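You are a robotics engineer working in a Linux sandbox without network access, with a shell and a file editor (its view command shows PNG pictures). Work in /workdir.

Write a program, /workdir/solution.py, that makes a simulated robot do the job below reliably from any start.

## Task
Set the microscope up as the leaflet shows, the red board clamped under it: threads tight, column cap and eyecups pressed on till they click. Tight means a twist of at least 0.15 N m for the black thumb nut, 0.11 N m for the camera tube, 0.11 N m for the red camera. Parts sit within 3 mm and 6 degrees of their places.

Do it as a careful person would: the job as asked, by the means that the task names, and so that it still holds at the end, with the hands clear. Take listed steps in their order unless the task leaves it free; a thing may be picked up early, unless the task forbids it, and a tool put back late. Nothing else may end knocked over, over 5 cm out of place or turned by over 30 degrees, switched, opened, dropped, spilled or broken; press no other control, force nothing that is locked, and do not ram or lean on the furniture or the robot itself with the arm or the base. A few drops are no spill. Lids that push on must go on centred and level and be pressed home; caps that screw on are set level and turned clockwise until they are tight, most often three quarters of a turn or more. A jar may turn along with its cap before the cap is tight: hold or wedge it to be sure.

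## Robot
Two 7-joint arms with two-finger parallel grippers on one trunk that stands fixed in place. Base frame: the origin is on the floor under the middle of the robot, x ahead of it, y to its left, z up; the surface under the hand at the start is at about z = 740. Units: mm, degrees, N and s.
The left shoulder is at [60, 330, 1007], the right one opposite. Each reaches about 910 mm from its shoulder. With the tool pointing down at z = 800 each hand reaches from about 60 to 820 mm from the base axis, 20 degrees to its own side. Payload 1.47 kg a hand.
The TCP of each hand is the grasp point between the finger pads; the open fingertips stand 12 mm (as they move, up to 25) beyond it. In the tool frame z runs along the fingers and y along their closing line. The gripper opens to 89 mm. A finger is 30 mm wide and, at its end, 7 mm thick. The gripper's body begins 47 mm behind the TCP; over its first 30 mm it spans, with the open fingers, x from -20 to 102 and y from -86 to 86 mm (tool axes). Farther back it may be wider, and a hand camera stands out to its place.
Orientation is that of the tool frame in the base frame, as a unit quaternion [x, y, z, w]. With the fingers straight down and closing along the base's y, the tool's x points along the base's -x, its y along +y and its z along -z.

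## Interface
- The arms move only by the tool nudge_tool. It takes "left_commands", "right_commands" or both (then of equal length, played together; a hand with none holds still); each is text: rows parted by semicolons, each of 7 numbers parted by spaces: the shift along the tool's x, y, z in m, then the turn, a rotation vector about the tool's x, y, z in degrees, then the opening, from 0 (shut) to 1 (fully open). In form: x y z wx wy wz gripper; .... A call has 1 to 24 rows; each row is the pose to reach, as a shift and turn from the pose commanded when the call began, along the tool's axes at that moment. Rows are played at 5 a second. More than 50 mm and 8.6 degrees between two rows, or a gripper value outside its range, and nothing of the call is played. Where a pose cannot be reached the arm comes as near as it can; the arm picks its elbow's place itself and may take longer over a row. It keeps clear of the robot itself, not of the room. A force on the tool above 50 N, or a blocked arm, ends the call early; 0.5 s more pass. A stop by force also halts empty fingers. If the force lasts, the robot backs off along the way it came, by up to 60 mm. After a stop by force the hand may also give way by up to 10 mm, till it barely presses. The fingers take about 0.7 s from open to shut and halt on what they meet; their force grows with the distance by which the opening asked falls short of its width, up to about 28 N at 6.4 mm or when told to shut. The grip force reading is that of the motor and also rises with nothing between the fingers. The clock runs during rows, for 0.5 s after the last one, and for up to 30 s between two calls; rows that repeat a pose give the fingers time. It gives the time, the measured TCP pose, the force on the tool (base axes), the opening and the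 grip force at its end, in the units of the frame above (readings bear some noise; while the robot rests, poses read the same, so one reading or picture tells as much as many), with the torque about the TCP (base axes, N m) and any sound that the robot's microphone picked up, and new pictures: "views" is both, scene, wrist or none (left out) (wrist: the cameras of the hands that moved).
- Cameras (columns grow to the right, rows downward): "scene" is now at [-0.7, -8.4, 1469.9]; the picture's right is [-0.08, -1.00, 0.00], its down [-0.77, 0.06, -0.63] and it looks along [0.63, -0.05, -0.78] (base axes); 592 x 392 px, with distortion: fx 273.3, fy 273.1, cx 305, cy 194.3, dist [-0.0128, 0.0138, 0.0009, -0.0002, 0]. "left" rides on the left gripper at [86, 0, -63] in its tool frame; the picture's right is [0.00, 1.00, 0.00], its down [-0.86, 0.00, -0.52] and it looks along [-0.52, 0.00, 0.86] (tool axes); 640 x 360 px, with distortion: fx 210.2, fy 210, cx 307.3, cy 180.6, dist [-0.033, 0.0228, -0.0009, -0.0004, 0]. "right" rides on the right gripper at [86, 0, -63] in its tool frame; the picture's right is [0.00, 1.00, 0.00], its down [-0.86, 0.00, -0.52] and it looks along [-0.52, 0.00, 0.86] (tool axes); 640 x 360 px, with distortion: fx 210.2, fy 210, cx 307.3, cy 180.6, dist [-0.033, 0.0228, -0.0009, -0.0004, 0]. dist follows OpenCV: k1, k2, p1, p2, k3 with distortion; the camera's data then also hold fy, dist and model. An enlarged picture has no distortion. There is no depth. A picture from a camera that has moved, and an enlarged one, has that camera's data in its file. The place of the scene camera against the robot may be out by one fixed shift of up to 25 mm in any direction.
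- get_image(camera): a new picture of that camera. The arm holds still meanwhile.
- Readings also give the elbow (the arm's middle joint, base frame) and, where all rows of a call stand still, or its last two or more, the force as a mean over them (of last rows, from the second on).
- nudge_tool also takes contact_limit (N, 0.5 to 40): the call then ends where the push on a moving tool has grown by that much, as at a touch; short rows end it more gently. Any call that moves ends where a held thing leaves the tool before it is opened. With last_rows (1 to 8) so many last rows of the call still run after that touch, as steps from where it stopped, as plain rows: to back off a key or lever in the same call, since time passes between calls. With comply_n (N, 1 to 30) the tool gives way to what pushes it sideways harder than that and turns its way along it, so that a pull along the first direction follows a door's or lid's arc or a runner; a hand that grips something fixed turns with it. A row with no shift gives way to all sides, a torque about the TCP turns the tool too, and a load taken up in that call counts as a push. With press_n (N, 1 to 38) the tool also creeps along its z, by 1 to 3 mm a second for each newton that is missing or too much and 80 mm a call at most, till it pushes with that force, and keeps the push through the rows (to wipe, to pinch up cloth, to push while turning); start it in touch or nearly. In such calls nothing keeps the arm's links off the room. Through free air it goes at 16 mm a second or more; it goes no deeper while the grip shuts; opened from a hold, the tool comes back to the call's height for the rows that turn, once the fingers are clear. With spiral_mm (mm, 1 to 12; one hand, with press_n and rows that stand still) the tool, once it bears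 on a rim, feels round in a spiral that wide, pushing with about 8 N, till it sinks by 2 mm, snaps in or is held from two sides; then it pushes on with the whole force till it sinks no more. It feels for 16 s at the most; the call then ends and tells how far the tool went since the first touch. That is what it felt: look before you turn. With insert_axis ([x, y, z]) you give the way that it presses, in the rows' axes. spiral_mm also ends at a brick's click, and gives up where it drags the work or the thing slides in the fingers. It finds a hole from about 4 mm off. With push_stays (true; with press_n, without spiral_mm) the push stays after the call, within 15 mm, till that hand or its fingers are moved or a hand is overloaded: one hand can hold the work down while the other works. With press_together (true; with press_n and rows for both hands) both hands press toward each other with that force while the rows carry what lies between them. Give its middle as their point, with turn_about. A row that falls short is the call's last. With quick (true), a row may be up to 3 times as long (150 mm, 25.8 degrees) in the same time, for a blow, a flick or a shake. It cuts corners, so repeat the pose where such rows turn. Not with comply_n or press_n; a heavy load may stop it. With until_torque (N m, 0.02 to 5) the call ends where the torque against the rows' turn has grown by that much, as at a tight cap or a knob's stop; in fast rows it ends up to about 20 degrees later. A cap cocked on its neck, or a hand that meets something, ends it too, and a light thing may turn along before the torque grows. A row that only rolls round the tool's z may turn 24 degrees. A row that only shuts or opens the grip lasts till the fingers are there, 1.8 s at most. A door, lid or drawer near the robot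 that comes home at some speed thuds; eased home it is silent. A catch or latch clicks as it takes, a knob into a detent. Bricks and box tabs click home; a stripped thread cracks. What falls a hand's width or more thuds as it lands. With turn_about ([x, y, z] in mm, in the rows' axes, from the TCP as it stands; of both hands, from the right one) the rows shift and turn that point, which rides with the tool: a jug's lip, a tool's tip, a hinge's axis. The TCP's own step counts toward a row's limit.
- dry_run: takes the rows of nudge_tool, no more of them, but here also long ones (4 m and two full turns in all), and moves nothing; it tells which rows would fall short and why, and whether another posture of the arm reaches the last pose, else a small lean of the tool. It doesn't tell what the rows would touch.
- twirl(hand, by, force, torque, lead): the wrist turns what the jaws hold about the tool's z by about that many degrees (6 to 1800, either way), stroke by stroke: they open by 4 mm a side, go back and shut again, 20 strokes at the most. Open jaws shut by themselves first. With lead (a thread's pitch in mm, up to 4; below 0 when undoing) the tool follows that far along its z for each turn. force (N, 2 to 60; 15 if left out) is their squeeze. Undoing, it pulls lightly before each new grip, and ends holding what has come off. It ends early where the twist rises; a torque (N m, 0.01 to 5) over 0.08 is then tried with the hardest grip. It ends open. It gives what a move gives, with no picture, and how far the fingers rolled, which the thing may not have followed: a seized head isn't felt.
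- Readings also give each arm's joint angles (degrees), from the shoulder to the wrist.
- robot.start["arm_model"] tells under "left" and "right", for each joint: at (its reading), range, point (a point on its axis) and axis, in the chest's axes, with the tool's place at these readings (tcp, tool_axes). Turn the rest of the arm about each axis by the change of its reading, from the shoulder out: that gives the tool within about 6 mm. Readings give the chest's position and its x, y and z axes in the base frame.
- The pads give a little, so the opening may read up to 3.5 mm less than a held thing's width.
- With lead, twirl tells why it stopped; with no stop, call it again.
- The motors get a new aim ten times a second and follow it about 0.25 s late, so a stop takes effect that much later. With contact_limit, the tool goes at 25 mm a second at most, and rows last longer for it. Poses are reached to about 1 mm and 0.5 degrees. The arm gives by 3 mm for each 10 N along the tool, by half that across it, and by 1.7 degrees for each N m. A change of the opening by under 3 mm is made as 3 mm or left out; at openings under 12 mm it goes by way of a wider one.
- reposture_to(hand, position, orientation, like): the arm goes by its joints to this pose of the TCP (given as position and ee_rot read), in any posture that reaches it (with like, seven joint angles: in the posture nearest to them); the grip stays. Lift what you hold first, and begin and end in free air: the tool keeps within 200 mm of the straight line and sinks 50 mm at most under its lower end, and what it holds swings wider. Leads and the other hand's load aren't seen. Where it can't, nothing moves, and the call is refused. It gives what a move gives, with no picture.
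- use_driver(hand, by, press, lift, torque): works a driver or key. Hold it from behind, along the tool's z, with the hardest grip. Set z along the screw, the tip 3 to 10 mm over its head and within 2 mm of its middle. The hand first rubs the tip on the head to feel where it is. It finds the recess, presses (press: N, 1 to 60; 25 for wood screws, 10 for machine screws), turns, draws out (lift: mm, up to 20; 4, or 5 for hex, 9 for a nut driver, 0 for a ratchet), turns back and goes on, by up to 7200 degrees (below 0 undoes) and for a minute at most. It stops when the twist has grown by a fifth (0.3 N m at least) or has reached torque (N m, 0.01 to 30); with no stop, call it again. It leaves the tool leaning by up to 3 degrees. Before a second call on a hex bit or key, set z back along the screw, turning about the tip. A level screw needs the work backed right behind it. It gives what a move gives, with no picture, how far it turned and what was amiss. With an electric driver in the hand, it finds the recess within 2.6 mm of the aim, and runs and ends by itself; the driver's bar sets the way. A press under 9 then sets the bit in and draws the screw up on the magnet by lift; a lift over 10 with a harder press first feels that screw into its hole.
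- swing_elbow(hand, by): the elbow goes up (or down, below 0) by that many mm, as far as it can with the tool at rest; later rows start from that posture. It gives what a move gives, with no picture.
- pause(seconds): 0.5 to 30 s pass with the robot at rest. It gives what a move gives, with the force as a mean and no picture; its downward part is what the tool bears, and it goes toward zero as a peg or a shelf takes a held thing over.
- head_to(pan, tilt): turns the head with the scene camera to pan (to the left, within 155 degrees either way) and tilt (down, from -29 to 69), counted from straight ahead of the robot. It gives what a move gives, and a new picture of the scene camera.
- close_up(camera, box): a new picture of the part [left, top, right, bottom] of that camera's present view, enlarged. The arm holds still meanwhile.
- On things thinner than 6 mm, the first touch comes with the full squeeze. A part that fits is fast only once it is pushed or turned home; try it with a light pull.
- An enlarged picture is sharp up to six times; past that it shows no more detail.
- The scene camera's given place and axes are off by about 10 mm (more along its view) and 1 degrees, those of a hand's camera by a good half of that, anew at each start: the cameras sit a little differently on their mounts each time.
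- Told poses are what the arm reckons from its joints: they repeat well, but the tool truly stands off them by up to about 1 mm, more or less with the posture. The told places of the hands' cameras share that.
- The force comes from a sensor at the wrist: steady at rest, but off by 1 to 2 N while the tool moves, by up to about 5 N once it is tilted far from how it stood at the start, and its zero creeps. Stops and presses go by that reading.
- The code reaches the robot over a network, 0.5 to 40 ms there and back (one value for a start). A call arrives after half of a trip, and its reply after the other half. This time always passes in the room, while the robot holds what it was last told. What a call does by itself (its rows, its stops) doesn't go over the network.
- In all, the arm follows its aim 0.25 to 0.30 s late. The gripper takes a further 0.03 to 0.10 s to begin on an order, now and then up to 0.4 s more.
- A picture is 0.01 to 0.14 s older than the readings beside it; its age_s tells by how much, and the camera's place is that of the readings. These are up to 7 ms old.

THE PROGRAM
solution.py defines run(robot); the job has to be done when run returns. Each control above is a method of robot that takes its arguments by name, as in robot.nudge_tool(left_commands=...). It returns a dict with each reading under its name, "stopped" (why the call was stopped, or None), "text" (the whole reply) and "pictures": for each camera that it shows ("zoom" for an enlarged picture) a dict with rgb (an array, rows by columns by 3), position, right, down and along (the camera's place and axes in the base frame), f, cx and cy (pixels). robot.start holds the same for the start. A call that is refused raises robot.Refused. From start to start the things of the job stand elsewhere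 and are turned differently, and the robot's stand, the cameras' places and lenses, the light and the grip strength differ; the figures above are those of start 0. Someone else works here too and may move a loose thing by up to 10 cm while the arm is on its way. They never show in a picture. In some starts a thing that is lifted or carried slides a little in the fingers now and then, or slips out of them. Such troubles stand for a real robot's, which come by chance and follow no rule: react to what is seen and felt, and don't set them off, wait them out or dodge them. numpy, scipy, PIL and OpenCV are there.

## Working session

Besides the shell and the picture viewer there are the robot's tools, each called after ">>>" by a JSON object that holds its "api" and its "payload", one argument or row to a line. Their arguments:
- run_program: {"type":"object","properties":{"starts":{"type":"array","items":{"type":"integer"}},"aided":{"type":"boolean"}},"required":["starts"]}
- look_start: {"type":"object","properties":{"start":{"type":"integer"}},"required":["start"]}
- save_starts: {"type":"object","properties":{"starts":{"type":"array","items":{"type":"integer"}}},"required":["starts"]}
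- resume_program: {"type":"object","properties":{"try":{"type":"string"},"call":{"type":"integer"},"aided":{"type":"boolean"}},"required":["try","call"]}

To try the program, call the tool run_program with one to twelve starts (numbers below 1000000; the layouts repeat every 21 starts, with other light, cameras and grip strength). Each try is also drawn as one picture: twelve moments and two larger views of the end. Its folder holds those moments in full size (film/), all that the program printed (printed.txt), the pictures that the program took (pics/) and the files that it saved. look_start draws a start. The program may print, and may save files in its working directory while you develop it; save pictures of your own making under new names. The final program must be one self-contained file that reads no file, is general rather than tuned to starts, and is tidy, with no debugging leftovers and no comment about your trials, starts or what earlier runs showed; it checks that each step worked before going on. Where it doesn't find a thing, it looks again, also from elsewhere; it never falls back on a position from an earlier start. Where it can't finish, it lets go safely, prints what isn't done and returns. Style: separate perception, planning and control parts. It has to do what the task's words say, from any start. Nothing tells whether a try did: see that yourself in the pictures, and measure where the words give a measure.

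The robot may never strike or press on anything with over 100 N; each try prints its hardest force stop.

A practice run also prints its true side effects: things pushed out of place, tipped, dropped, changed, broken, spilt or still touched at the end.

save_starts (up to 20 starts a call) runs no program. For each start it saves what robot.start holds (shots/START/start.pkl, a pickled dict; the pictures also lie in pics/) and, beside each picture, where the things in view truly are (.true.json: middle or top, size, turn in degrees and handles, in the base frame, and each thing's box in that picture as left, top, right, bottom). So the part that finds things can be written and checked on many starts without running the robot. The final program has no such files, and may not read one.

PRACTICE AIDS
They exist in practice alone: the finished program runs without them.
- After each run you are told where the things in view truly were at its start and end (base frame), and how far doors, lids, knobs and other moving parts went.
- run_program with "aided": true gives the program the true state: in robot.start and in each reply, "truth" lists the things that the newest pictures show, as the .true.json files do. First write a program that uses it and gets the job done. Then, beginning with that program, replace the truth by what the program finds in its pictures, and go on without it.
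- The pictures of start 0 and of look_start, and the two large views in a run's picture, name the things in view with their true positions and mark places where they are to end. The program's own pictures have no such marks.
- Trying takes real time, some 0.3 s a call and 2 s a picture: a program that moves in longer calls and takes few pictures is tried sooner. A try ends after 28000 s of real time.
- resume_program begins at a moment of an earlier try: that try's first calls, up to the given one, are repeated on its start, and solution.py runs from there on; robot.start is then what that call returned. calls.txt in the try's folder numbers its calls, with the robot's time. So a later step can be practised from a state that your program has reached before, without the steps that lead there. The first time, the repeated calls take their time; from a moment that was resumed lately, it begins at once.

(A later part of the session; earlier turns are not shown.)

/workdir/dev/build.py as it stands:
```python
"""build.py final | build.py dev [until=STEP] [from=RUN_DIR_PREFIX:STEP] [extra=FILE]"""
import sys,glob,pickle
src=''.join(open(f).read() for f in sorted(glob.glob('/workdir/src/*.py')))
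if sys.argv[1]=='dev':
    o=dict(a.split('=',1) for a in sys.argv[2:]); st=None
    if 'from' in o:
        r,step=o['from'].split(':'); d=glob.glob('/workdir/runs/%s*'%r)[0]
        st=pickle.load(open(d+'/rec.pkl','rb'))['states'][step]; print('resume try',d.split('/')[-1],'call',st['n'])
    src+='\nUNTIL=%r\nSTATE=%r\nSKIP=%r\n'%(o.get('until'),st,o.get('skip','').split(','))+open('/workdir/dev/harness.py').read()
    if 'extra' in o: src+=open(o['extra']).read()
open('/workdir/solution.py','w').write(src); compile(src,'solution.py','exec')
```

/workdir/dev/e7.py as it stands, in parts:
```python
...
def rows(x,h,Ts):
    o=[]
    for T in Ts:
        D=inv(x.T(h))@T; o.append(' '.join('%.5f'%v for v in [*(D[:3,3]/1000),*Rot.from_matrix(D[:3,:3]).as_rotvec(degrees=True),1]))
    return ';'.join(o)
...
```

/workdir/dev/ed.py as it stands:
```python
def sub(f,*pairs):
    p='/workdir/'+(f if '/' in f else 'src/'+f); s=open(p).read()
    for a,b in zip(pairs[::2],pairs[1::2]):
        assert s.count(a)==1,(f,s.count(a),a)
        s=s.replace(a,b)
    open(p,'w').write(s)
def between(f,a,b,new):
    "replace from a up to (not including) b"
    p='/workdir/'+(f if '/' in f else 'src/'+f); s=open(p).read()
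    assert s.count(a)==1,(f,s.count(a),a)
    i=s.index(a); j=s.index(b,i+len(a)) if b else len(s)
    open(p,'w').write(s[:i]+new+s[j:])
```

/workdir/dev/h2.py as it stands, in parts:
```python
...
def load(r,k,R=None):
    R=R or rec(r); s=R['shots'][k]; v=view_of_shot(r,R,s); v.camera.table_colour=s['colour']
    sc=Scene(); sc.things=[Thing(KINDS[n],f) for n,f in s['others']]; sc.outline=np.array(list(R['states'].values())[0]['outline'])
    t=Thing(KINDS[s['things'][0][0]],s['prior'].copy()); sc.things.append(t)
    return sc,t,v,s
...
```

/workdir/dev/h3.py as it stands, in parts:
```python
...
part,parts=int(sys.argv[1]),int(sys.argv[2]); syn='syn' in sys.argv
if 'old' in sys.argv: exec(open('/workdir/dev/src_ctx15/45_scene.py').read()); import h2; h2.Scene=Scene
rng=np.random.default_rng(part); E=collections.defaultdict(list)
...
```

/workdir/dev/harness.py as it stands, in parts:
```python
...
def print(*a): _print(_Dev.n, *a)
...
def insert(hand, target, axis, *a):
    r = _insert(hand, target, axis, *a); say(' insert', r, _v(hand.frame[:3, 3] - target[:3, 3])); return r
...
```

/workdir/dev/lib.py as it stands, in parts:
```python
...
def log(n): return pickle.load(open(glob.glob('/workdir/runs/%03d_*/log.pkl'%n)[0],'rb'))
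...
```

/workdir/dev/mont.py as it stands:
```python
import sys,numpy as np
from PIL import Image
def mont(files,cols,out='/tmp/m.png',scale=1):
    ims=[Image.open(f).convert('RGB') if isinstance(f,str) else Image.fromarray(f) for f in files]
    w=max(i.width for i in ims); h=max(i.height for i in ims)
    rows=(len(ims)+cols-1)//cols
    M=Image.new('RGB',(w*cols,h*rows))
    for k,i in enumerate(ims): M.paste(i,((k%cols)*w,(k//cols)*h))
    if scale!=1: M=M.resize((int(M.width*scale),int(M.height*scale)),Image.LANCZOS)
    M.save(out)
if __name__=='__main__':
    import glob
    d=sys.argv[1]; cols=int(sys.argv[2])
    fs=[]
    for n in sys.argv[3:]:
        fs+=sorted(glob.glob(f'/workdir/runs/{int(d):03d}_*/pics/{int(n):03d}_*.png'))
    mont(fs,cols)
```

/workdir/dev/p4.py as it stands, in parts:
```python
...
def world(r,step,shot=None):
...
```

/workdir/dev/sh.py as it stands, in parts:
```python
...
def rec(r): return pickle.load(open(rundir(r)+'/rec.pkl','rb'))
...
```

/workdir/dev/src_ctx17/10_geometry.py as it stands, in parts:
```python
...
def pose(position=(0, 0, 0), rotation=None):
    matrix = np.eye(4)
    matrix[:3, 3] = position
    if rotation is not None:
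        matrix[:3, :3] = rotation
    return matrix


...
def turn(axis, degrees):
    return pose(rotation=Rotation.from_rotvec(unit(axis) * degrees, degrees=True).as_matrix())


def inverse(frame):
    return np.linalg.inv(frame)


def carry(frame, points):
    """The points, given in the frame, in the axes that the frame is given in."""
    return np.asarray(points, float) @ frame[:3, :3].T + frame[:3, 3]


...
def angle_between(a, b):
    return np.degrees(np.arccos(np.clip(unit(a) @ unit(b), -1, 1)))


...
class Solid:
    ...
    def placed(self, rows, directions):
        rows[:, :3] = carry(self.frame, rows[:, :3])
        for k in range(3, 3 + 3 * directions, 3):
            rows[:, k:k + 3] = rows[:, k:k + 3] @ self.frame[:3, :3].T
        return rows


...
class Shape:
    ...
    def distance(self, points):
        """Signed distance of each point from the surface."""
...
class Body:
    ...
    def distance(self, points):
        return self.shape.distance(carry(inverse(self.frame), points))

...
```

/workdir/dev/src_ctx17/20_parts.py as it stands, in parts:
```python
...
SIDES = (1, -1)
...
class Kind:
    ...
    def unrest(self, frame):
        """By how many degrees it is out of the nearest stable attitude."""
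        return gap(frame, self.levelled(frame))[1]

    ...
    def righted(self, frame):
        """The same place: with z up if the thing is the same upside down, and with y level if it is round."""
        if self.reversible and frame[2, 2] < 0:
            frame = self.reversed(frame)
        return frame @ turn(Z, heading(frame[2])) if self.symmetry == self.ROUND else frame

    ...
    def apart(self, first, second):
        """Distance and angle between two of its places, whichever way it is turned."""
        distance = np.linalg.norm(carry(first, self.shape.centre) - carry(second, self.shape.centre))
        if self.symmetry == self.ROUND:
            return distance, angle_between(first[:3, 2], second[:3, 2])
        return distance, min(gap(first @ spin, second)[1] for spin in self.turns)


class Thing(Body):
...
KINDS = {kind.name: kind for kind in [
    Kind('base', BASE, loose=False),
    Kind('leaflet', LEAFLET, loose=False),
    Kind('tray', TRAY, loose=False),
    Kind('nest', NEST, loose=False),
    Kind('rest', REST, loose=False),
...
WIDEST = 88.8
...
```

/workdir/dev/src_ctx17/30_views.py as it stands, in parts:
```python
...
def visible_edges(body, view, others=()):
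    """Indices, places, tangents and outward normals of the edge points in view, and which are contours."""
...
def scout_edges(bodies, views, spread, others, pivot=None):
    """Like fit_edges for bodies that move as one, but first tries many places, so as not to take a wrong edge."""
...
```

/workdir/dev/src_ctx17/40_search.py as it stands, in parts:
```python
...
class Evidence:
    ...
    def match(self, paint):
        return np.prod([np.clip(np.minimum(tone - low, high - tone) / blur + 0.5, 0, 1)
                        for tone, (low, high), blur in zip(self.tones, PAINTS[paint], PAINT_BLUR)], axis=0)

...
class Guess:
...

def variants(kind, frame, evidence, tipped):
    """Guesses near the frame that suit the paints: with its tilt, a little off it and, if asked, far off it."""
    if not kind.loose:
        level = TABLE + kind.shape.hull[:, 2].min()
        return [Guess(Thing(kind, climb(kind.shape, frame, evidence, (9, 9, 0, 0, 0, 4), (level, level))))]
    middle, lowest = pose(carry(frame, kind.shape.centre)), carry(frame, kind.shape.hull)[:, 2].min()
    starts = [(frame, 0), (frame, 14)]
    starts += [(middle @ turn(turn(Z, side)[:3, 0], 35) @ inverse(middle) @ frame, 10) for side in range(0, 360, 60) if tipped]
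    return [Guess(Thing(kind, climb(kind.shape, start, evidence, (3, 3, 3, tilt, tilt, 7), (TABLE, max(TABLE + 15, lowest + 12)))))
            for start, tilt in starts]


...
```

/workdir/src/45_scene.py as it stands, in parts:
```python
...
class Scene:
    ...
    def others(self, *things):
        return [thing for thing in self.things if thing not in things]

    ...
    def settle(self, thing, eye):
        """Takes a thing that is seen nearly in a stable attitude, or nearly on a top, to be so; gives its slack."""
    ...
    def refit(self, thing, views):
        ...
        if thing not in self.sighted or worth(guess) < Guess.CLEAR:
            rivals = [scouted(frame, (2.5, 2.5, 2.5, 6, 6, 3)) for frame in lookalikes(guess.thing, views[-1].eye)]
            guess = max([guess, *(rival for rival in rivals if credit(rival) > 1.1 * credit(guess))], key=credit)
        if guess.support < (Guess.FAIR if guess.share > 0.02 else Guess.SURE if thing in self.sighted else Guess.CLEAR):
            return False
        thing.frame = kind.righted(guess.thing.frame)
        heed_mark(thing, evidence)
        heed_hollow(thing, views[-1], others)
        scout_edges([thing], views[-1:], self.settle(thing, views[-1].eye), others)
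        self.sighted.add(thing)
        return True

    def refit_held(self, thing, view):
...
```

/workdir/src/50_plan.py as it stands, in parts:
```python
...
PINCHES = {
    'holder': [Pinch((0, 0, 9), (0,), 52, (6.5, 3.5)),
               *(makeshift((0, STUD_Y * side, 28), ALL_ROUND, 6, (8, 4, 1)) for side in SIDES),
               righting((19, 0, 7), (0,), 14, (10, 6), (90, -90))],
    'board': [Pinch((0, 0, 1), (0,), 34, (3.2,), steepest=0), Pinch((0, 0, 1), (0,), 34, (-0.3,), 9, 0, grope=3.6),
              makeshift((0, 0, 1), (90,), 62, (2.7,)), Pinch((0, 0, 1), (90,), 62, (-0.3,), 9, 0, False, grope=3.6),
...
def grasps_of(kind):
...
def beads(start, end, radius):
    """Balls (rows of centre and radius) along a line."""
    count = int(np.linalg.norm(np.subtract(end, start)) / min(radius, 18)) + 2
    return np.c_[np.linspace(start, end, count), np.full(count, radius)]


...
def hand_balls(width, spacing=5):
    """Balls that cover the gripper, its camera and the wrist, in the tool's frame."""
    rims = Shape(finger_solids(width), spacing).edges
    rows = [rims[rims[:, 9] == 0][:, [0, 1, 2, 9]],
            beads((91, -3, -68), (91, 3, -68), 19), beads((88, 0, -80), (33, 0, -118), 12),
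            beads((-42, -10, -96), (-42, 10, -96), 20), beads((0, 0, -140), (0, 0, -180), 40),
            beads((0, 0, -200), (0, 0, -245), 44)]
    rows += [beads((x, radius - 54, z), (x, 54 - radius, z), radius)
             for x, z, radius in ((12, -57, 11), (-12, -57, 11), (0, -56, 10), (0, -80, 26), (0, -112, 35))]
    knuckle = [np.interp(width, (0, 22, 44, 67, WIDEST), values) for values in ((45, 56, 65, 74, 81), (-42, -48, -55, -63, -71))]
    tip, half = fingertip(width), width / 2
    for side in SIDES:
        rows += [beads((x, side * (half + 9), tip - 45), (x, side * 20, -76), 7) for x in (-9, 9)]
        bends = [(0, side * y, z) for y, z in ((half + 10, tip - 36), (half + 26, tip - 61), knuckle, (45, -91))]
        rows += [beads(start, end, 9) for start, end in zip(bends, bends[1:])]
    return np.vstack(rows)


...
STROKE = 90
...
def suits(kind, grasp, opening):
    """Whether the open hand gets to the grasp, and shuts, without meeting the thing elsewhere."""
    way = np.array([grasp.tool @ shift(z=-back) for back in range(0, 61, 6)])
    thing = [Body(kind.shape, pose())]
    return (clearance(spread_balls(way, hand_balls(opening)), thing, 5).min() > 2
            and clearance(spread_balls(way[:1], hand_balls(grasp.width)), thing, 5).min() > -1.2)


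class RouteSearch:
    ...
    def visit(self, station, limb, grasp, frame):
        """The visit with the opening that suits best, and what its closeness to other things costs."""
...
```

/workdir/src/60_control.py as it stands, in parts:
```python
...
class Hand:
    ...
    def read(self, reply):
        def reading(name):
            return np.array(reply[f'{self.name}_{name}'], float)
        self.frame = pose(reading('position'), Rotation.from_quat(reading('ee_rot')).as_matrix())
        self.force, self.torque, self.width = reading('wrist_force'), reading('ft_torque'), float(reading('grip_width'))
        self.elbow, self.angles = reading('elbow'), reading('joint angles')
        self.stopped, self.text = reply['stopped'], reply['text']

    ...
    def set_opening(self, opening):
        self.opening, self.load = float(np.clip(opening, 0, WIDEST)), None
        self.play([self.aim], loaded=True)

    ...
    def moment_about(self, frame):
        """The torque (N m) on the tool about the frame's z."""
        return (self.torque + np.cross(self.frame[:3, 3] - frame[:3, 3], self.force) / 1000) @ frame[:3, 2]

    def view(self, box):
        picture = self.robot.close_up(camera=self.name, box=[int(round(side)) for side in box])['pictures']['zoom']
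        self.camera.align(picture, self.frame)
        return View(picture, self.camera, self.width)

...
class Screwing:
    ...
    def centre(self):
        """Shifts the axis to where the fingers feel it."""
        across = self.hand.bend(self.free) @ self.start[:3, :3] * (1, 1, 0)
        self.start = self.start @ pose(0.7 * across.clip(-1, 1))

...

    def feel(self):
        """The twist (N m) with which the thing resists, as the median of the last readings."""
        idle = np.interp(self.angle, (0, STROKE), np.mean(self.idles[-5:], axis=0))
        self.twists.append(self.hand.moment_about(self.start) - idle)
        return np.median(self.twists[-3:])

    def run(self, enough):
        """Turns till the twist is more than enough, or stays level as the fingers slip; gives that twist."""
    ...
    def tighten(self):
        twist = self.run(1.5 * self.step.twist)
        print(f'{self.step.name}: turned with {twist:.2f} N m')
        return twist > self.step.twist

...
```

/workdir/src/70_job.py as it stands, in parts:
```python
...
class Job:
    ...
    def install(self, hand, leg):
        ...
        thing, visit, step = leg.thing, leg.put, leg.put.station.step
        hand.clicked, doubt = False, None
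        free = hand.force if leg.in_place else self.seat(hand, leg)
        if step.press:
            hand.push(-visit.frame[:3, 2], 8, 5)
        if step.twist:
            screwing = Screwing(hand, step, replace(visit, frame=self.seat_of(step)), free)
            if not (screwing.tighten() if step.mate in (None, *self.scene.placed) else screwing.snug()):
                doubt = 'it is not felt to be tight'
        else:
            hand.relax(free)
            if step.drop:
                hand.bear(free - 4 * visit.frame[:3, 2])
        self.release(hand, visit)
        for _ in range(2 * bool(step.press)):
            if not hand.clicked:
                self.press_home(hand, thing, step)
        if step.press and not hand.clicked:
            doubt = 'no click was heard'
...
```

```bash
cd /workdir/dev; export OMP_NUM_THREADS=1 OPENBLAS_NUM_THREADS=1; head -12 h2.py; cat > h5.py <<'E'
"""h5.py part parts: tipped rivals on the recorded shots of lying things"""
from h2 import *
part,parts=int(sys.argv[1]),int(sys.argv[2]); n=0
for d in sorted(glob.glob('/workdir/runs/033_*')+glob.glob('/workdir/runs/034_*'))[part::parts]:
    r=d.split('/')[-1]; R=rec(r)
    for k,s in enumerate(R['shots']):
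        if not s['tag'].startswith('lie'): continue
        if KINDS[s['things'][0][0]].shape.radius>30: continue
        sc,t,v,s=load(r,k,R); t.frame=s['things'][0][1].copy(); O=sc.others(t)
        pts=carry(t.frame,t.shape.hull)
        if not any(o.distance(pts).min()<4 for o in O if not o.kind.loose): continue
        def fit(f,wide):
            x=Thing(t.kind,f)
            if wide: scout_edges([x],[v],np.array([2,2,2,4,4,2.]),O)
            return scout_edges([x],[v],sc.settle(x,v.eye),O),x
        n+=1; q,_=fit(t.frame,False); m=pose(t.centre); t0=time.time()
        q2,x=max((fit(m@turn(turn(Z,a)[:3,0],10)@inverse(m)@t.frame,True) for a in range(0,360,60)),key=lambda a:a[0])
        e=t.kind.apart(x.frame,t.frame)
        if q2>1.1*q and e[1]>3: print(r,k,t.kind.name,'v%d'%s['prior'][1],'%.2f -> %.2f (x%.2f)'%(q,q2,q2/q),'tilt %.0f -> %.0f'%(t.kind.unrest(t.frame),t.kind.unrest(x.frame)),t.centre.round(),x.centre.round(),'edges',len(visible_edges(t,v,O)[0]),len(visible_edges(x,v,O)[0]),'%.1fs'%(time.time()-t0),flush=True)
print(n)
E
(python3 h5.py 0 2 > /tmp/h5a.txt 2>&1 & python3 h5.py 1 2 > /tmp/h5b.txt 2>&1; wait); cat /tmp/h5a.txt /tmp/h5b.txt | sort -k3,3 -k1,1V -k2,2n | cut -c1-150
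```

```text
"""candidates of the held fit on chosen shots"""
import sys; sys.path.insert(0,'/workdir/dev')
from sh import *
def load(r,k,R=None):
    R=R or rec(r); s=R['shots'][k]; v=view_of_shot(r,R,s); v.camera.table_colour=s['colour']
    sc=Scene(); sc.things=[Thing(KINDS[n],f) for n,f in s['others']]; sc.outline=np.array(list(R['states'].values())[0]['outline'])
    t=Thing(KINDS[s['things'][0][0]],s['prior'].copy()); sc.things.append(t)
    return sc,t,v,s
def off(v,a,b): return twist_of(inverse(v.tool)@a@inverse(b)@v.tool)
if __name__=='__main__':
  ims=[]
  for a in sys.argv[1:]:
    t=Thing(KINDS[s['things'][0][0]],s['prior'].copy()); sc.things.append(t)
    t=Thing(KINDS[s['things'][0][0]],s['prior'].copy()); sc.things.append(t)
             ~~~~^^^^^^^
             ~~~~^^^^^^^
                                     ^^^^^^^^^^^^^^^
                                     ^^^^^^^^^^^^^^^
    sc,t,v,s=load(r,k,R); t.frame=s['things'][0][1].copy(); O=sc.others(t)
    sc,t,v,s=load(r,k,R); t.frame=s['things'][0][1].copy(); O=sc.others(t)
  File "/workdir/dev/h2.py", line 7, in load
  File "/workdir/dev/h2.py", line 7, in load
  File "/workdir/dev/h5.py", line 9, in <module>
  File "/workdir/dev/h5.py", line 9, in <module>
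AttributeError: 'tuple' object has no attribute 'copy'
AttributeError: 'tuple' object has no attribute 'copy'
Traceback (most recent call last):
Traceback (most recent call last):
```

```bash
cd /workdir/dev; export OMP_NUM_THREADS=1 OPENBLAS_NUM_THREADS=1; sed -i "s/t=Thing(KINDS\[s\['things'\]\[0\]\[0\]\],s\['prior'\].copy())/t=Thing(KINDS[s['things'][0][0]],(s['prior'][0] if isinstance(s['prior'],tuple) else s['prior']).copy())/" h2.py
(python3 h5.py 0 2 > /tmp/h5a.txt 2>&1 & python3 h5.py 1 2 > /tmp/h5b.txt 2>&1; wait); cat /tmp/h5a.txt /tmp/h5b.txt | sort -k3,3 -k1,1V -k2,2n | cut -c1-150
```

```text
38
41
033_start74 87 cap v1 0.65 -> 0.72 (x1.12) tilt 0 -> 4 [ 482. -167.  754.] [ 482. -168.  756.] edges 198 200 1.3s
033_start76 92 cap v2 0.53 -> 0.82 (x1.54) tilt 0 -> 11 [ 507. -431.  748.] [ 507. -430.  752.] edges 198 196 1.4s
033_start79 93 cap v2 0.63 -> 0.81 (x1.29) tilt 0 -> 11 [ 435. -454.  748.] [ 436. -454.  751.] edges 198 196 0.9s
033_start79 94 cap v3 0.51 -> 0.78 (x1.51) tilt 0 -> 7 [ 437. -455.  748.] [ 436. -455.  751.] edges 198 198 0.7s
034_start96 90 cap v2 0.58 -> 0.71 (x1.24) tilt 4 -> 12 [ 489. -429.  756.] [ 489. -429.  759.] edges 196 200 0.6s
034_start96 115 cap v1 0.60 -> 0.79 (x1.31) tilt 0 -> 10 [ 490. -435.  754.] [ 489. -434.  751.] edges 198 183 0.6s
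034_start96 116 cap v2 0.48 -> 0.65 (x1.35) tilt 0 -> 7 [ 489. -432.  754.] [ 489. -433.  758.] edges 196 198 0.6s
034_start97 111 cap v1 0.62 -> 0.82 (x1.33) tilt 0 -> 11 [ 507. -432.  754.] [ 507. -431.  752.] edges 198 198 1.0s
034_start97 112 cap v2 0.53 -> 0.74 (x1.40) tilt 0 -> 11 [ 507. -431.  754.] [ 507. -431.  752.] edges 196 198 1.0s
034_start97 141 cap v1 0.63 -> 0.79 (x1.26) tilt 0 -> 10 [ 507. -434.  754.] [ 507. -433.  752.] edges 198 198 1.0s
034_start97 142 cap v2 0.53 -> 0.75 (x1.41) tilt 0 -> 10 [ 507. -433.  754.] [ 507. -433.  752.] edges 196 198 0.7s
033_start69 56 nut v1 0.49 -> 0.57 (x1.15) tilt 0 -> 7 [ 523. -465.  747.] [ 523. -465.  747.] edges 47 45 0.4s
033_start69 80 nut v1 0.03 -> 0.07 (x2.45) tilt 0 -> 10 [714. 318. 753.] [718. 316. 754.] edges 61 54 0.8s
033_start79 53 nut v1 0.64 -> 0.77 (x1.20) tilt 0 -> 10 [ 440. -346.  747.] [ 439. -346.  748.] edges 71 72 0.8s
033_start79 54 nut v2 0.53 -> 0.71 (x1.34) tilt 0 -> 9 [ 440. -346.  747.] [ 439. -346.  748.] edges 69 69 0.9s
033_start80 56 nut v1 0.60 -> 0.75 (x1.26) tilt 0 -> 7 [ 598. -110.  746.] [ 596. -110.  747.] edges 68 71 0.5s
033_start80 57 nut v2 0.61 -> 0.79 (x1.31) tilt 0 -> 10 [ 598. -110.  747.] [ 596. -110.  748.] edges 65 70 1.4s
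033_start82 78 nut v1 0.61 -> 0.83 (x1.35) tilt 16 -> 15 [ 589. -392.  748.] [ 589. -391.  749.] edges 59 48 0.9s
033_start82 79 nut v2 0.51 -> 0.64 (x1.24) tilt 18 -> 16 [ 589. -391.  748.] [ 589. -391.  749.] edges 69 62 0.3s
034_start97 78 nut v1 0.63 -> 0.70 (x1.11) tilt 0 -> 9 [ 427. -325.  750.] [ 426. -325.  751.] edges 58 64 0.3s
```

```bash
cd /workdir/dev; export OMP_NUM_THREADS=1 OPENBLAS_NUM_THREADS=1; cp -r ../src src_034; cat > /tmp/g0.py <<'E'
import sys; sys.path.insert(0,'/workdir/dev')
from lib import *
o=[]
for k in PINCHES:
    K=KINDS[k]; G=grasps_of(K); ok=[g for g in G if suits(K,g,min(g.width+7,WIDEST))]
    o.append('%s %d/%d f%d c%.1f'%(k,len(ok),len(G),sum(g.firm for g in ok),np.mean(sorted(g.cost for g in ok if g.firm)[:12])))
print('; '.join(o), len(hand_balls(30)))
E
python3 /tmp/g0.py
cat > /tmp/e3.py <<'E'
from ed import *
sub('40_search.py',
'''def variants(kind, frame, evidence, tipped):''','''def tipped_all_round(shape, frame, angle):
    middle = pose(carry(frame, shape.centre))
    return [middle @ turn(turn(Z, side)[:3, 0], angle) @ inverse(middle) @ frame for side in range(0, 360, 60)]


def variants(kind, frame, evidence, tipped):''',
'''    middle, lowest = pose(carry(frame, kind.shape.centre)), carry(frame, kind.shape.hull)[:, 2].min()
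    starts = [(frame, 0), (frame, 14)]
    starts += [(middle @ turn(turn(Z, side)[:3, 0], 35) @ inverse(middle) @ frame, 10) for side in range(0, 360, 60) if tipped]
''','''    lowest = carry(frame, kind.shape.hull)[:, 2].min()
    starts = [(frame, 0), (frame, 14), *((start, 10) for start in tipped_all_round(kind.shape, frame, 35) if tipped)]
''')
sub('45_scene.py',
'''        scout_edges([thing], views[-1:], self.settle(thing, views[-1].eye), others)
        self.sighted.add(thing)
        return True
''','''        self.refine(thing, views[-1])
        self.sighted.add(thing)
        return True

    def refine(self, thing, view):
        """Fits a lying thing to the closest view; a small one next to a fixture may prove to be tipped up by its edge."""
        others = self.others(thing)
        enough = max(1.2 * scout_edges([thing], [view], self.settle(thing, view.eye), others), Guess.CLEAR)
        corners = carry(thing.frame, thing.shape.hull)
        if thing.shape.radius < 30 and any(other.distance(corners).min() < 4 for other in others if not other.kind.loose):
            for trial in [Thing(thing.kind, frame) for frame in tipped_all_round(thing.shape, thing.frame, 10)]:
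                scout_edges([trial], [view], np.array([2, 2, 2, 4, 4, 2.0]), others)
                slack = self.settle(trial, view.eye)
                if slack[2] < 1 and (support := scout_edges([trial], [view], slack, others)) > enough:
                    enough, thing.frame = support, thing.kind.righted(trial.frame)
''')
sub('50_plan.py',"for x, z, radius in ((12, -57, 11),","for x, z, radius in ((26, -52, 6), (12, -57, 11),")
E
PYTHONPATH=. python3 /tmp/e3.py; python3 /tmp/g0.py
cat > /tmp/a5.py <<'E'
import sys,re,glob; import numpy as np
V=[]
for d in sorted(glob.glob('/workdir/runs/03[1-4]_*')):
    L=open(d+'/log.txt').read().split('\n'); st=''
    for i,l in enumerate(L):
        if l.startswith('== '): st=l[3:].split('  ')[0]
        m=re.match(r' screw (\S+) idle \((\S+) (\S+)\).* angle (\S+)',l)
        if m:
            for k in L[i+1:i+5]:
                t=re.search(r'F\((.*?)\) T\((.*?)\) w\S+ g0',k)
                if t:
                    V.append((float(t[2].split()[2])-np.interp(float(m[4]),(0,90),(float(m[2]),float(m[3]))),d[-11:],st,m[1],t[1],t[2])); break
V.sort(); print(len(V),np.std([v[0] for v in V[2:-3]])); [print(v) for v in V[:3]+V[-7:]]
E
python3 /tmp/a5.py
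```

```text
holder 2064/4632 f156 c0.5; board 426/426 f12 c5.6; clamp 414/414 f18 c0.4; nut 639/639 f288 c0.4; sleeve 1107/1182 f405 c0.6; arm 1141/4428 f357 c0.2; cap 879/879 f288 c0.4; zoom 2008/5304 f676 c0.2; head 1700/5232 f296 c0.4; eyepiece 588/588 f288 c0.5; eyecup 639/639 f288 c0.5; tube 1128/1128 f288 c0.5; camera 351/351 f192 c0.6; lamp 2956/4776 f862 c0.6 415
holder 2046/4632 f156 c0.5; board 426/426 f12 c5.6; clamp 414/414 f18 c0.4; nut 639/639 f288 c0.4; sleeve 1100/1182 f398 c0.6; arm 1133/4428 f357 c0.2; cap 879/879 f288 c0.4; zoom 1974/5304 f676 c0.2; head 1684/5232 f290 c0.4; eyepiece 588/588 f288 c0.5; eyecup 639/639 f288 c0.5; tube 1128/1128 f288 c0.5; camera 351/351 f192 c0.6; lamp 2934/4776 f858 c0.7 433
225 0.008296806925108927
(np.float64(-0.030000000000000002), '033_start75', 'camera', '0.175', '1.4 0.5 0.5', '-0.05 0.23 -0.05')
(np.float64(-0.028666666666666667), '033_start74', 'camera', '0.181', '-0.2 0.2 0.3', '-0.02 -0.03 -0.06')
(np.float64(-0.026333333333333334), '031_start47', 'left nut', '0.108', '-1.2 -1.3 1.8', '0.02 -0.19 -0.12')
(np.float64(0.018222222222222226), '034_start94', 'camera', '0.17', '1.5 -0.6 -1.1', '0.09 0.18 0.02')
(np.float64(0.01888888888888889), '032_start70', 'camera', '0.18', '0.7 0.0 -0.3', '0.01 0.05 0.00')
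(np.float64(0.019666666666666666), '033_start74', 'tube', '0.184', '0.4 0.2 0.8', '-0.01 0.05 0.03')
(np.float64(0.021333333333333336), '031_start44', 'camera', '0.169', '-0.6 0.4 0.1', '-0.04 -0.08 0.01')
(np.float64(0.03266666666666667), '032_start73', 'tube', '0.32', '0.1 -0.3 0.3', '0.07 0.02 0.01')
(np.float64(0.034), '032_start68', 'right nut', '0.24', '0.3 -0.3 0.5', '0.04 0.11 0.02')
(np.float64(0.21933333333333332), '034_start90', 'tube', '0.454', '-1.4 -2.4 3.5', '0.19 0.18 0.25')
```

```bash
cd /workdir/dev; export OMP_NUM_THREADS=1 OPENBLAS_NUM_THREADS=1; cat > /tmp/e4.py <<'E'
from ed import *
sub('60_control.py',
'''    def feel(self):
        """The twist (N m) with which the thing resists, as the median of the last readings."""
        idle = np.interp(self.angle, (0, STROKE), np.mean(self.idles[-5:], axis=0))
        self.twists.append(self.hand.moment_about(self.start) - idle)
''','''    def reading(self):
        return self.hand.moment_about(self.start) - np.interp(self.angle, (0, STROKE), np.mean(self.idles[-5:], axis=0))

    def feel(self):
        """The twist (N m) with which the thing resists, as the median of the last readings."""
        self.twists.append(self.reading())
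''',
'''        twist = self.run(1.5 * self.step.twist)
        print(''','''        """Tells whether the thing got tight; a twist that stays as the fingers open comes from something else."""
        twist = self.run(1.5 * self.step.twist)
        self.hand.set_opening(self.visit.opening)
        if self.reading() > self.SLACK:
            return False
        print(''')
sub('70_job.py',
'''                doubt = 'it is not felt to be tight'
''','''                doubt = 'it is not felt to be tight'
                hand.limb.shunned.append(visit.tool)
''')
E
PYTHONPATH=. python3 /tmp/e4.py; W=170 ./lg.sh 034_start90 "== arm" "TROUBLE" | tail -14; W=170 ./lg.sh 034_start90 "TROUBLE" "== cap" | grep "tube" | grep -v survey| head; grep -h "TROUBLE\|insert False" ../runs/034_*/log.txt | sort | uniq -c
```

```text
  #444 t875 nudge l1 p(463.2 410.8 775.5) F(0.1 -0.1 -0.2) T(-0.03 0.00 0.02) w47.6 g0  
  #445 t877 nudge l7 p(480.2 475.3 850.5) F(0.0 -0.2 -0.2) T(-0.01 -0.01 0.02) w48.0 g0  
  #446 t879 nudge l9 p(299.0 480.2 1059.1) F(0.3 -0.2 -0.3) T(-0.01 0.02 0.01) w48.0 g0  
  #447 t880 repos l1 p(299.9 480.3 1060.0) F(0.2 -0.2 -0.1) T(0.01 0.01 0.02) w48.0 g0  
 plan 16.1s tube right w29 g89/4.0 (786,-333,754 l14 r111 o43)>(674,-517,754 l0 r44 o43)
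 plan 21.5s tube right w29 g89/4.0 (786,-333,754 l14 r111 o43)>(674,-517,754 l0 r44 o43)
  #448 t890 nudge r13 p(753.9 -301.4 908.5) F(0.2 0.2 0.5) T(-0.02 0.03 -0.01) w88.5 g0  
 refit tube True (793.1 -317.7 754.4) tilt 90.0 d (0.6 -3.7 0.0) a0.0 q(0.65 0.50 0.32 0.40 0.63) shot 78
  #450 t892 nudge r3 p(772.9 -310.8 836.0) F(-0.3 0.0 0.3) T(0.01 -0.05 0.00) w42.9 g0  
 refit tube True (788.5 -312.7 754.4) tilt 90.0 d (-4.5 5.0 -0.0) a0.0 q(0.37 0.34 0.21 0.36 0.36 0.23 0.17 0.28 0.57) shot 79
  #452 t895 nudge r1 p(775.3 -309.1 807.3) F(-0.1 -0.1 0.1) T(0.01 -0.02 0.00) w42.9 g0  
  #453 t898 nudge r12 p(783.9 -311.1 772.4) F(0.0 -0.3 0.3) T(0.06 0.01 0.00) w42.9 g0 {'contact_limit': 6} 
  #454 t899 nudge r1 p(783.9 -311.2 772.6) F(0.1 -0.2 0.3) T(0.04 0.01 0.00) w0.0 g22  
 !! TROUBLE the fingers did not get hold of it
 plan 20.9s tube right w29 g90/4.0 (766,-252,754 l14 r292 o43)>(640,-230,754 l0 r97 o43)
 plan 16.4s tube right w29 g90/4.0 (766,-252,754 l14 r292 o43)>(640,-230,754 l0 r97 o43)
 refit tube True (769.5 -230.8 754.4) tilt 90.0 d (-1.4 1.7 -0.0) a1.7 q(0.64 0.42 0.39 0.41 0.59) shot 100
 refit tube True (769.0 -232.5 754.4) tilt 90.0 d (-0.6 -1.7 0.0) a0.5 q(0.44 0.35 0.43 0.44 0.34 0.40 0.30 0.31 0.57) shot 101
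      3  !! TROUBLE it has slid too far in the fingers
      5  !! TROUBLE it slipped out of the fingers
      2  !! TROUBLE the fingers did not get hold of it
```

```bash
cd /workdir/dev; export OMP_NUM_THREADS=1 OPENBLAS_NUM_THREADS=1; (python3 p1.py $(seq 0 8) > /tmp/p1_a.txt 2>&1 & python3 p1.py $(seq 9 19) > /tmp/p1_b.txt 2>&1; wait); cat /tmp/p1_a.txt /tmp/p1_b.txt > /tmp/p1_19.txt; grep -i "none\|NO ROUTE\|MISSING\|Error" /tmp/p1_19.txt | cut -c1-150; diff <(sed 's/ [0-9]*s *$//' /tmp/p1_18.txt) <(sed 's/ [0-9]*s *$//' /tmp/p1_19.txt) | grep '^[<>]' | cut -c1-220 | head -20
```

```text
Still running in the background as job /tmp/bash_jobs.1000/8dae55e31a4b (pid 5886).
```

```bash
grep "^[0-9]" /tmp/p1_a.txt /tmp/p1_b.txt -h | awk '{printf "%s:%s ",$1,$NF}'; for i in $(seq 50); do [ -f /tmp/bash_jobs.1000/8dae55e31a4b/rc ] && break; sleep 10; done; echo; cat /tmp/bash_jobs.1000/8dae55e31a4b/stdout
```

```text
0:302s 1:142s 2:84s 3:127s 4:180s 5:145s 9:125s 10:74s 11:126s 12:184s 13:178s 14:262s 
   right lamp: MISSING [] 0s
<    left nut: nut r g34/1.9 (813,-67 l35 r126 o31)>(440,50 l34 r74 o38) | nut r g0/0.3 (440,50 l0 r120 o38)>(601,-47 l0 r102 o31) [inf, 13.7, 0.8]
>    left nut: nut r g34/1.9 (813,-67 l35 r126 o31)>(665,-300 l34 r239 o38) | nut r g0/0.3 (665,-300 l0 r227 o38)>(601,-47 l0 r102 o31) [inf, 13.8, 0.8]
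<    EARLY tube None [inf]
<    EARLY tube None [inf]
>    EARLY tube tube r g104/4.3 (776,-354 l21 r199 o43)>(707,-309 l21 r22 o43) [32.0]
<    head: head r g0/1.1 (481,158 l34 r144 o68)>(598,-91 l0 r203 o61) [14.4, 18.4]
<    tube: tube r g105/3.5 (776,-354 l15 r23 o43)>(455,-107 l15 r95 o43) | tube r g42/4.0 (455,-107 l47 r63 o43)>(465,0 l42 r73 o43) | tube r g7/0.3 (465,0 l8 r205 o43)>(615,-91 l8 r156 o36) [inf, 23.0, 17.4, 13.5, 1.0]
>    head: head r g0/1.1 (481,158 l34 r144 o68)>(598,-91 l0 r203 o61) [14.4, 19.3]
>    tube: tube r g59/3.4 (707,-309 l29 r40 o43)>(465,0 l59 r88 o43) | tube r g7/0.3 (465,0 l8 r189 o43)>(615,-91 l8 r156 o36) [inf, 19.5, 1.0]
<    sleeve: sleeve l g42/2.0 (895,180 l42 r-13 o52)>(698,-39 l41 r38 o45) [13.9, 16.7]
<    EARLY left lamp lamp r g7/0.3 (713,-288 l8 r38 o38)>(459,-47 l7 r69 o38) [9.1]
>    sleeve: sleeve l g34/3.0 (895,180 l35 r167 o52)>(698,-39 l34 r217 o45) [13.4, 16.8]
>    EARLY left lamp lamp r g7/0.3 (713,-288 l8 r218 o38)>(459,-47 l7 r249 o38) [9.1]
<    sleeve: sleeve r g27/6.4 (829,-49 l28 r157 o67)>(465,-75 l27 r240 o67) | sleeve r g27/2.2 (465,-75 l27 r77 o52)>(699,-89 l28 r205 o45) [inf, 22.7, 3.8]
>    sleeve: sleeve l g42/7.0 (829,-49 l42 r149 o67)>(465,-75 l41 r72 o67) | sleeve l g42/1.7 (465,-75 l42 r59 o52)>(699,-89 l42 r41 o45) [inf, 21.9, 4.9]
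<    sleeve: sleeve l g49/2.7 (892,303 l50 r125 o52)>(698,59 l49 r96 o45) [15.1, 22.1]
>    sleeve: sleeve l g49/2.7 (892,303 l50 r125 o52)>(698,59 l49 r96 o45) [15.1, 22.7]
<    tube: tube r g42/4.0 (422,-115 l47 r40 o43)>(465,0 l42 r73 o43) | tube r g14/0.6 (465,0 l14 r240 o43)>(615,-39 l14 r111 o36) [21.8, 14.7, 2.2]
>    tube: tube r g42/4.0 (422,-115 l47 r40 o43)>(465,0 l42 r73 o43) | tube r g14/0.6 (465,0 l14 r240 o43)>(615,-39 l14 r111 o36) [23.9, 14.7, 2.2]
<    holder: holder l g27/6.6 (836,35 l28 r38 o20)>(490,425 l27 r219 o20) | holder l g0/0.0 (490,425 l0 r167 o66)>(601,-40 l0 r124 o59) [inf, 20.4, 2.9]
```

```bash
cd /workdir/dev; export OMP_NUM_THREADS=1 OPENBLAS_NUM_THREADS=1; diff <(sed 's/ \[.*//; s/ r-\?[0-9]* / /g' /tmp/p1_18.txt) <(sed 's/ \[.*//; s/ r-\?[0-9]* / /g' /tmp/p1_19.txt) | grep '^[<>]' | cut -c1-190 | tail -n +12; cat > /tmp/g1.py <<'E'
import sys; sys.path.insert(0,'/workdir/dev')
from lib import *
K=KINDS['sleeve']; L=np.linspace((30,-54,-47),(30,54,-47),55); seen=set()
for g in grasps_of(K):
    key=(int(angle_between(g.tool[:3,2],-Z)),round(g.cost,1))
    if key in ((42,2.0),(27,6.4)): seen.add((key,g.width,round(float(K.shape.distance(carry(g.tool,L)).min()),1),bool(suits(K,g,g.width+7))))
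print(sorted(seen))
E
python3 /tmp/g1.py
```

```text
<    holder: holder l g27/6.6 (836,35 l28 o20)>(490,425 l27 o20) | holder l g0/0.0 (490,425 l0 o66)>(601,-40 l0 o59)
>    holder: holder l g22/6.4 (836,35 l22 o20)>(490,425 l22 o20) | holder l g0/0.0 (490,425 l0 o66)>(601,-40 l0 o59)
<    sleeve: sleeve l g42/2.4 (843,169 l42 o52)>(699,60 l42 o45)
>    sleeve: sleeve l g42/2.7 (843,169 l42 o52)>(699,60 l42 o45)
<    tube: tube g90/3.8 (490,-480 l0 o43)>(474,92 l0 o43) | tube l g90/3.5 (474,92 l0 o43)>(499,407 l0 o43) | tube l g49/4.3 (499,407 l39 o43)>(465,75 l49 o43) | tube l g7/0.3 (465,75 l7 o43
>    tube: tube g75/3.5 (490,-480 l14 o43)>(482,65 l14 o43) | tube l g90/4.0 (482,65 l14 o43)>(499,407 l0 o43) | tube l g49/4.3 (499,407 l39 o43)>(465,75 l49 o43) | tube l g7/0.3 (465,75 l7 
<    EARLY tube tube g89/3.5 (633,-658 l0 o43)>(482,-184 l0 o43)
<    tube: tube l g75/3.5 (482,-184 l14 o43)>(480,207 l14 o43) | tube l g42/4.0 (480,207 l47 o43)>(465,-175 l42 o43) | tube g7/0.3 (465,-175 l7 o43)>(616,-140 l8 o36)
>    EARLY tube tube g75/4.3 (633,-658 l21 o43)>(465,-155 l14 o43)
>    tube: tube g27/2.4 (465,-155 l61 o43)>(616,-140 l28 o36)
<    sleeve: sleeve l g50/7.3 (920,167 l50 o67)>(465,150 l50 o67) | sleeve l g27/2.2 (465,150 l27 o52)>(700,59 l28 o45)
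>    sleeve: sleeve l g50/7.3 (920,167 l50 o67)>(465,150 l50 o67) | sleeve l g34/3.0 (465,150 l34 o52)>(700,59 l35 o45)
<    EARLY tube tube g104/4.3 (805,-249 l21 o43)>(707,-159 l21 o43)
<    tube: tube g42/4.0 (707,-159 l47 o43)>(465,0 l42 o43) | tube l g7/0.3 (465,0 l7 o43)>(617,60 l8 o36)
>    EARLY tube tube g104/4.3 (805,-249 l21 o43)>(749,-392 l21 o43)
>    tube: tube g42/4.0 (749,-392 l47 o43)>(465,0 l42 o43) | tube l g7/0.3 (465,0 l7 o43)>(617,60 l8 o36)
[((27, 6.4), 53, 34.2, True), ((27, 6.4), 53, 39.0, True), ((27, 6.4), 53, 49.2, True), ((27, 6.4), 53, 56.7, True), ((42, 2.0), 38, 35.6, True), ((42, 2.0), 38, 42.4, True), ((42, 2.0), 38, 45.0, True), ((42, 2.0), 38, 53.1, True)]
```

```bash
cd /workdir/dev; export OMP_NUM_THREADS=1 OPENBLAS_NUM_THREADS=1; cat > /tmp/g2.py <<'E'
import sys; sys.path.insert(0,'/workdir/dev')
from p4 import *
L=np.linspace((30,-54,-47),(30,54,-47),109)
for d in sorted(glob.glob('/workdir/runs/03[1-4]_*')):
    r=d.split('/')[-1]
    try: R=rec(r)
    except Exception: continue
    S=R['states']
    if 'sleeve' not in S or 'arm' not in S: continue
    sc,P,step=world(r,'arm'); best=(99,)
    for i in range(S['sleeve']['n'],S['arm']['n']):
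        n,a,x=R['replies'][i]
        if n!='nudge_tool': continue
        h='left' if 'left_commands' in a else 'right'
        f=pose(x[h+'_position'],Rotation.from_quat(x[h+'_ee_rot']).as_matrix()); dd=sc.placed['base'].distance(carry(f,L))
        if dd.min()<best[0]: best=(round(dd.min(),1),L[dd.argmin(),1],i+1,x[h+'_wrist_force'])
    if best[0]<8: print(r,*best)
E
python3 /tmp/g2.py
```

```text
031_start44 0.3 -14.0 458 [1.1, 0.3, 0.8]
031_start46 -1.2 11.0 530 [-0.2, -0.1, 0.5]
031_start50 -0.9 11.0 444 [-0.3, 0.8, 0.3]
031_start56 -0.0 -12.0 437 [0.0, 0.0, -1.1]
031_start57 -0.2 -12.0 446 [-1.1, -1.2, 3.6]
031_start59 -1.3 -10.0 467 [-0.6, -0.1, 0.6]
031_start60 -1.8 -11.0 447 [3.4, -0.2, -3.4]
031_start61 0.6 13.0 491 [1.2, 1.1, 2.1]
031_start63 -0.7 12.0 466 [-0.2, -0.3, -0.5]
032_start46 -1.0 12.0 539 [-0.8, -2.1, 0.1]
032_start65 -3.2 11.0 450 [-0.8, -1.2, 1.2]
032_start66 -1.2 -10.0 457 [1.1, -0.3, -0.6]
032_start67 -1.2 -13.0 478 [0.2, -1.4, 2.7]
032_start71 -1.3 12.0 443 [-0.9, 0.4, -2.2]
032_start72 -2.0 11.0 449 [-3.3, 1.9, 2.2]
033_start69 -2.0 -11.0 589 [-1.4, -0.1, 1.5]
033_start77 -1.1 -11.0 449 [-0.1, 0.7, 0.4]
033_start78 -2.6 -10.0 452 [0.2, 0.8, 1.6]
033_start80 -0.4 -11.0 494 [0.4, -0.1, -1.0]
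033_start81 -0.9 11.0 454 [1.1, 0.7, -0.8]
033_start82 1.1 12.0 486 [-1.0, 1.0, 2.3]
033_start84 -1.0 -11.0 469 [-2.2, -0.7, -3.3]
033_start85 -0.7 -12.0 488 [0.2, 0.1, -0.1]
034_start86 0.7 -12.0 474 [-0.3, 2.1, 1.3]
034_start87 -1.0 -10.0 445 [0.4, -0.6, -0.3]
034_start88 -0.8 -12.0 468 [-0.7, 0.2, -0.1]
034_start90 -1.0 -11.0 416 [0.1, -0.1, -0.8]
034_start93 -1.0 -11.0 446 [0.1, 0.0, -1.5]
```

```bash
cd /workdir/dev; export OMP_NUM_THREADS=1 OPENBLAS_NUM_THREADS=1; cat > /tmp/e5.py <<'E'
from ed import *
sub('50_plan.py',"for x, z, radius in ((26, -52, 6), (12, -57, 11),","for x, z, radius in ((12, -57, 11),",
'''    for side in SIDES:
        rows += [beads((x, side * (half + 9)''','''    for side in SIDES:
        rows.append(beads((26, side * 30, -52), (26, side * 40, -52), 6))
        rows += [beads((x, side * (half + 9)''')
E
PYTHONPATH=. python3 /tmp/e5.py; (timeout 560 python3 p1.py 2 3 6 > /tmp/p1_a.txt 2>&1 & timeout 560 python3 p1.py 7 14 > /tmp/p1_b.txt 2>&1; wait); cat /tmp/p1_a.txt /tmp/p1_b.txt | cut -c1-200; python3 build.py dev
```

```text
2 [602. -40.] [6, 6, 5, 5, 6, 6] 98s 
   EARLY left lamp lamp r g7/0.3 (656,-428 l7 r98 o38)>(459,-27 l7 r187 o38) [8.3] 7s
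   EARLY tube tube r g59/5.1 (840,-156 l33 r40 o43)>(665,-250 l59 r89 o43) [23.6] 4s
   arm: arm l g34/2.0 (816,294 l35 r-13 o66)>(698,-39 l35 r288 o59) [10.2, 13.8] 9s
   right lamp: MISSING [] 0s
3 [603. -90.] [6, 6, 5, 5, 6, 6] 82s 
   sleeve: sleeve r g27/6.4 (829,-49 l28 r157 o67)>(465,-75 l27 r240 o67) | sleeve r g27/2.2 (465,-75 l27 r77 o52)>(699,-89 l28 r205 o45) [inf, 22.7, 3.8] 19s
   EARLY left lamp lamp r g0/0.7 (702,-450 l0 r173 o38)>(459,-75 l0 r32 o38) [9.4] 6s
   EARLY tube tube r g104/3.5 (742,-362 l15 r178 o43)>(464,255 l15 r143 o43) [25.4] 4s
   tube: tube l g42/4.0 (464,255 l47 r70 o43)>(465,25 l42 r71 o43) | tube r g7/0.3 (465,25 l8 r175 o43)>(617,-89 l7 r156 o36) [inf, 13.6, 1.0] 6s
6 [601. -39.] [6, 6, 5, 5, 6, 6] 73s 
   EARLY left lamp lamp l g42/7.5 (805,-19 l42 r135 o47)>(687,169 l42 r103 o47) [20.3] 9s
   EARLY tube tube r g89/4.0 (784,-332 l14 r110 o43)>(422,-115 l0 r238 o43) [25.5] 2s
   tube: tube r g42/4.0 (422,-115 l47 r40 o43)>(465,0 l42 r73 o43) | tube r g14/0.6 (465,0 l14 r240 o43)>(615,-39 l14 r111 o36) [23.9, 14.7, 2.2] 16s
7 [601. -40.] [6, 6, 5, 5, 6, 6] 162s 
   holder: holder l g27/6.6 (836,35 l28 r38 o20)>(490,425 l27 r219 o20) | holder l g0/0.0 (490,425 l0 r167 o66)>(601,-40 l0 r124 o59) [inf, 20.4, 2.9] 15s
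   EARLY left lamp lamp r g27/1.4 (785,-65 l28 r121 o38)>(434,-127 l27 r71 o38) [12.8] 9s
   EARLY tube tube r g42/4.0 (757,-218 l48 r104 o43)>(465,50 l42 r59 o43) [14.8] 2s
14 [602.  60.] [6, 6, 5, 5, 6, 6] 109s 
   EARLY left lamp lamp r g42/2.4 (813,-81 l42 r133 o38)>(459,-22 l42 r51 o38) [18.9] 12s
   EARLY tube tube r g90/3.5 (623,-442 l0 r156 o43)>(490,-480 l0 r68 o43) [26.0] 6s
   EARLY zoom zoom l g42/2.4 (862,261 l42 r51 o60)>(515,400 l42 r72 o60) [13.8] 4s
   tube: tube r g90/3.8 (490,-480 l0 r67 o43)>(474,92 l0 r164 o43) | tube l g90/3.5 (474,92 l0 r272 o43)>(499,407 l0 r107 o43) | tube l g49/4.3 (499,407 l39 r264 o43)>(465,75 l49 r56 o43) | tube l g7/
```

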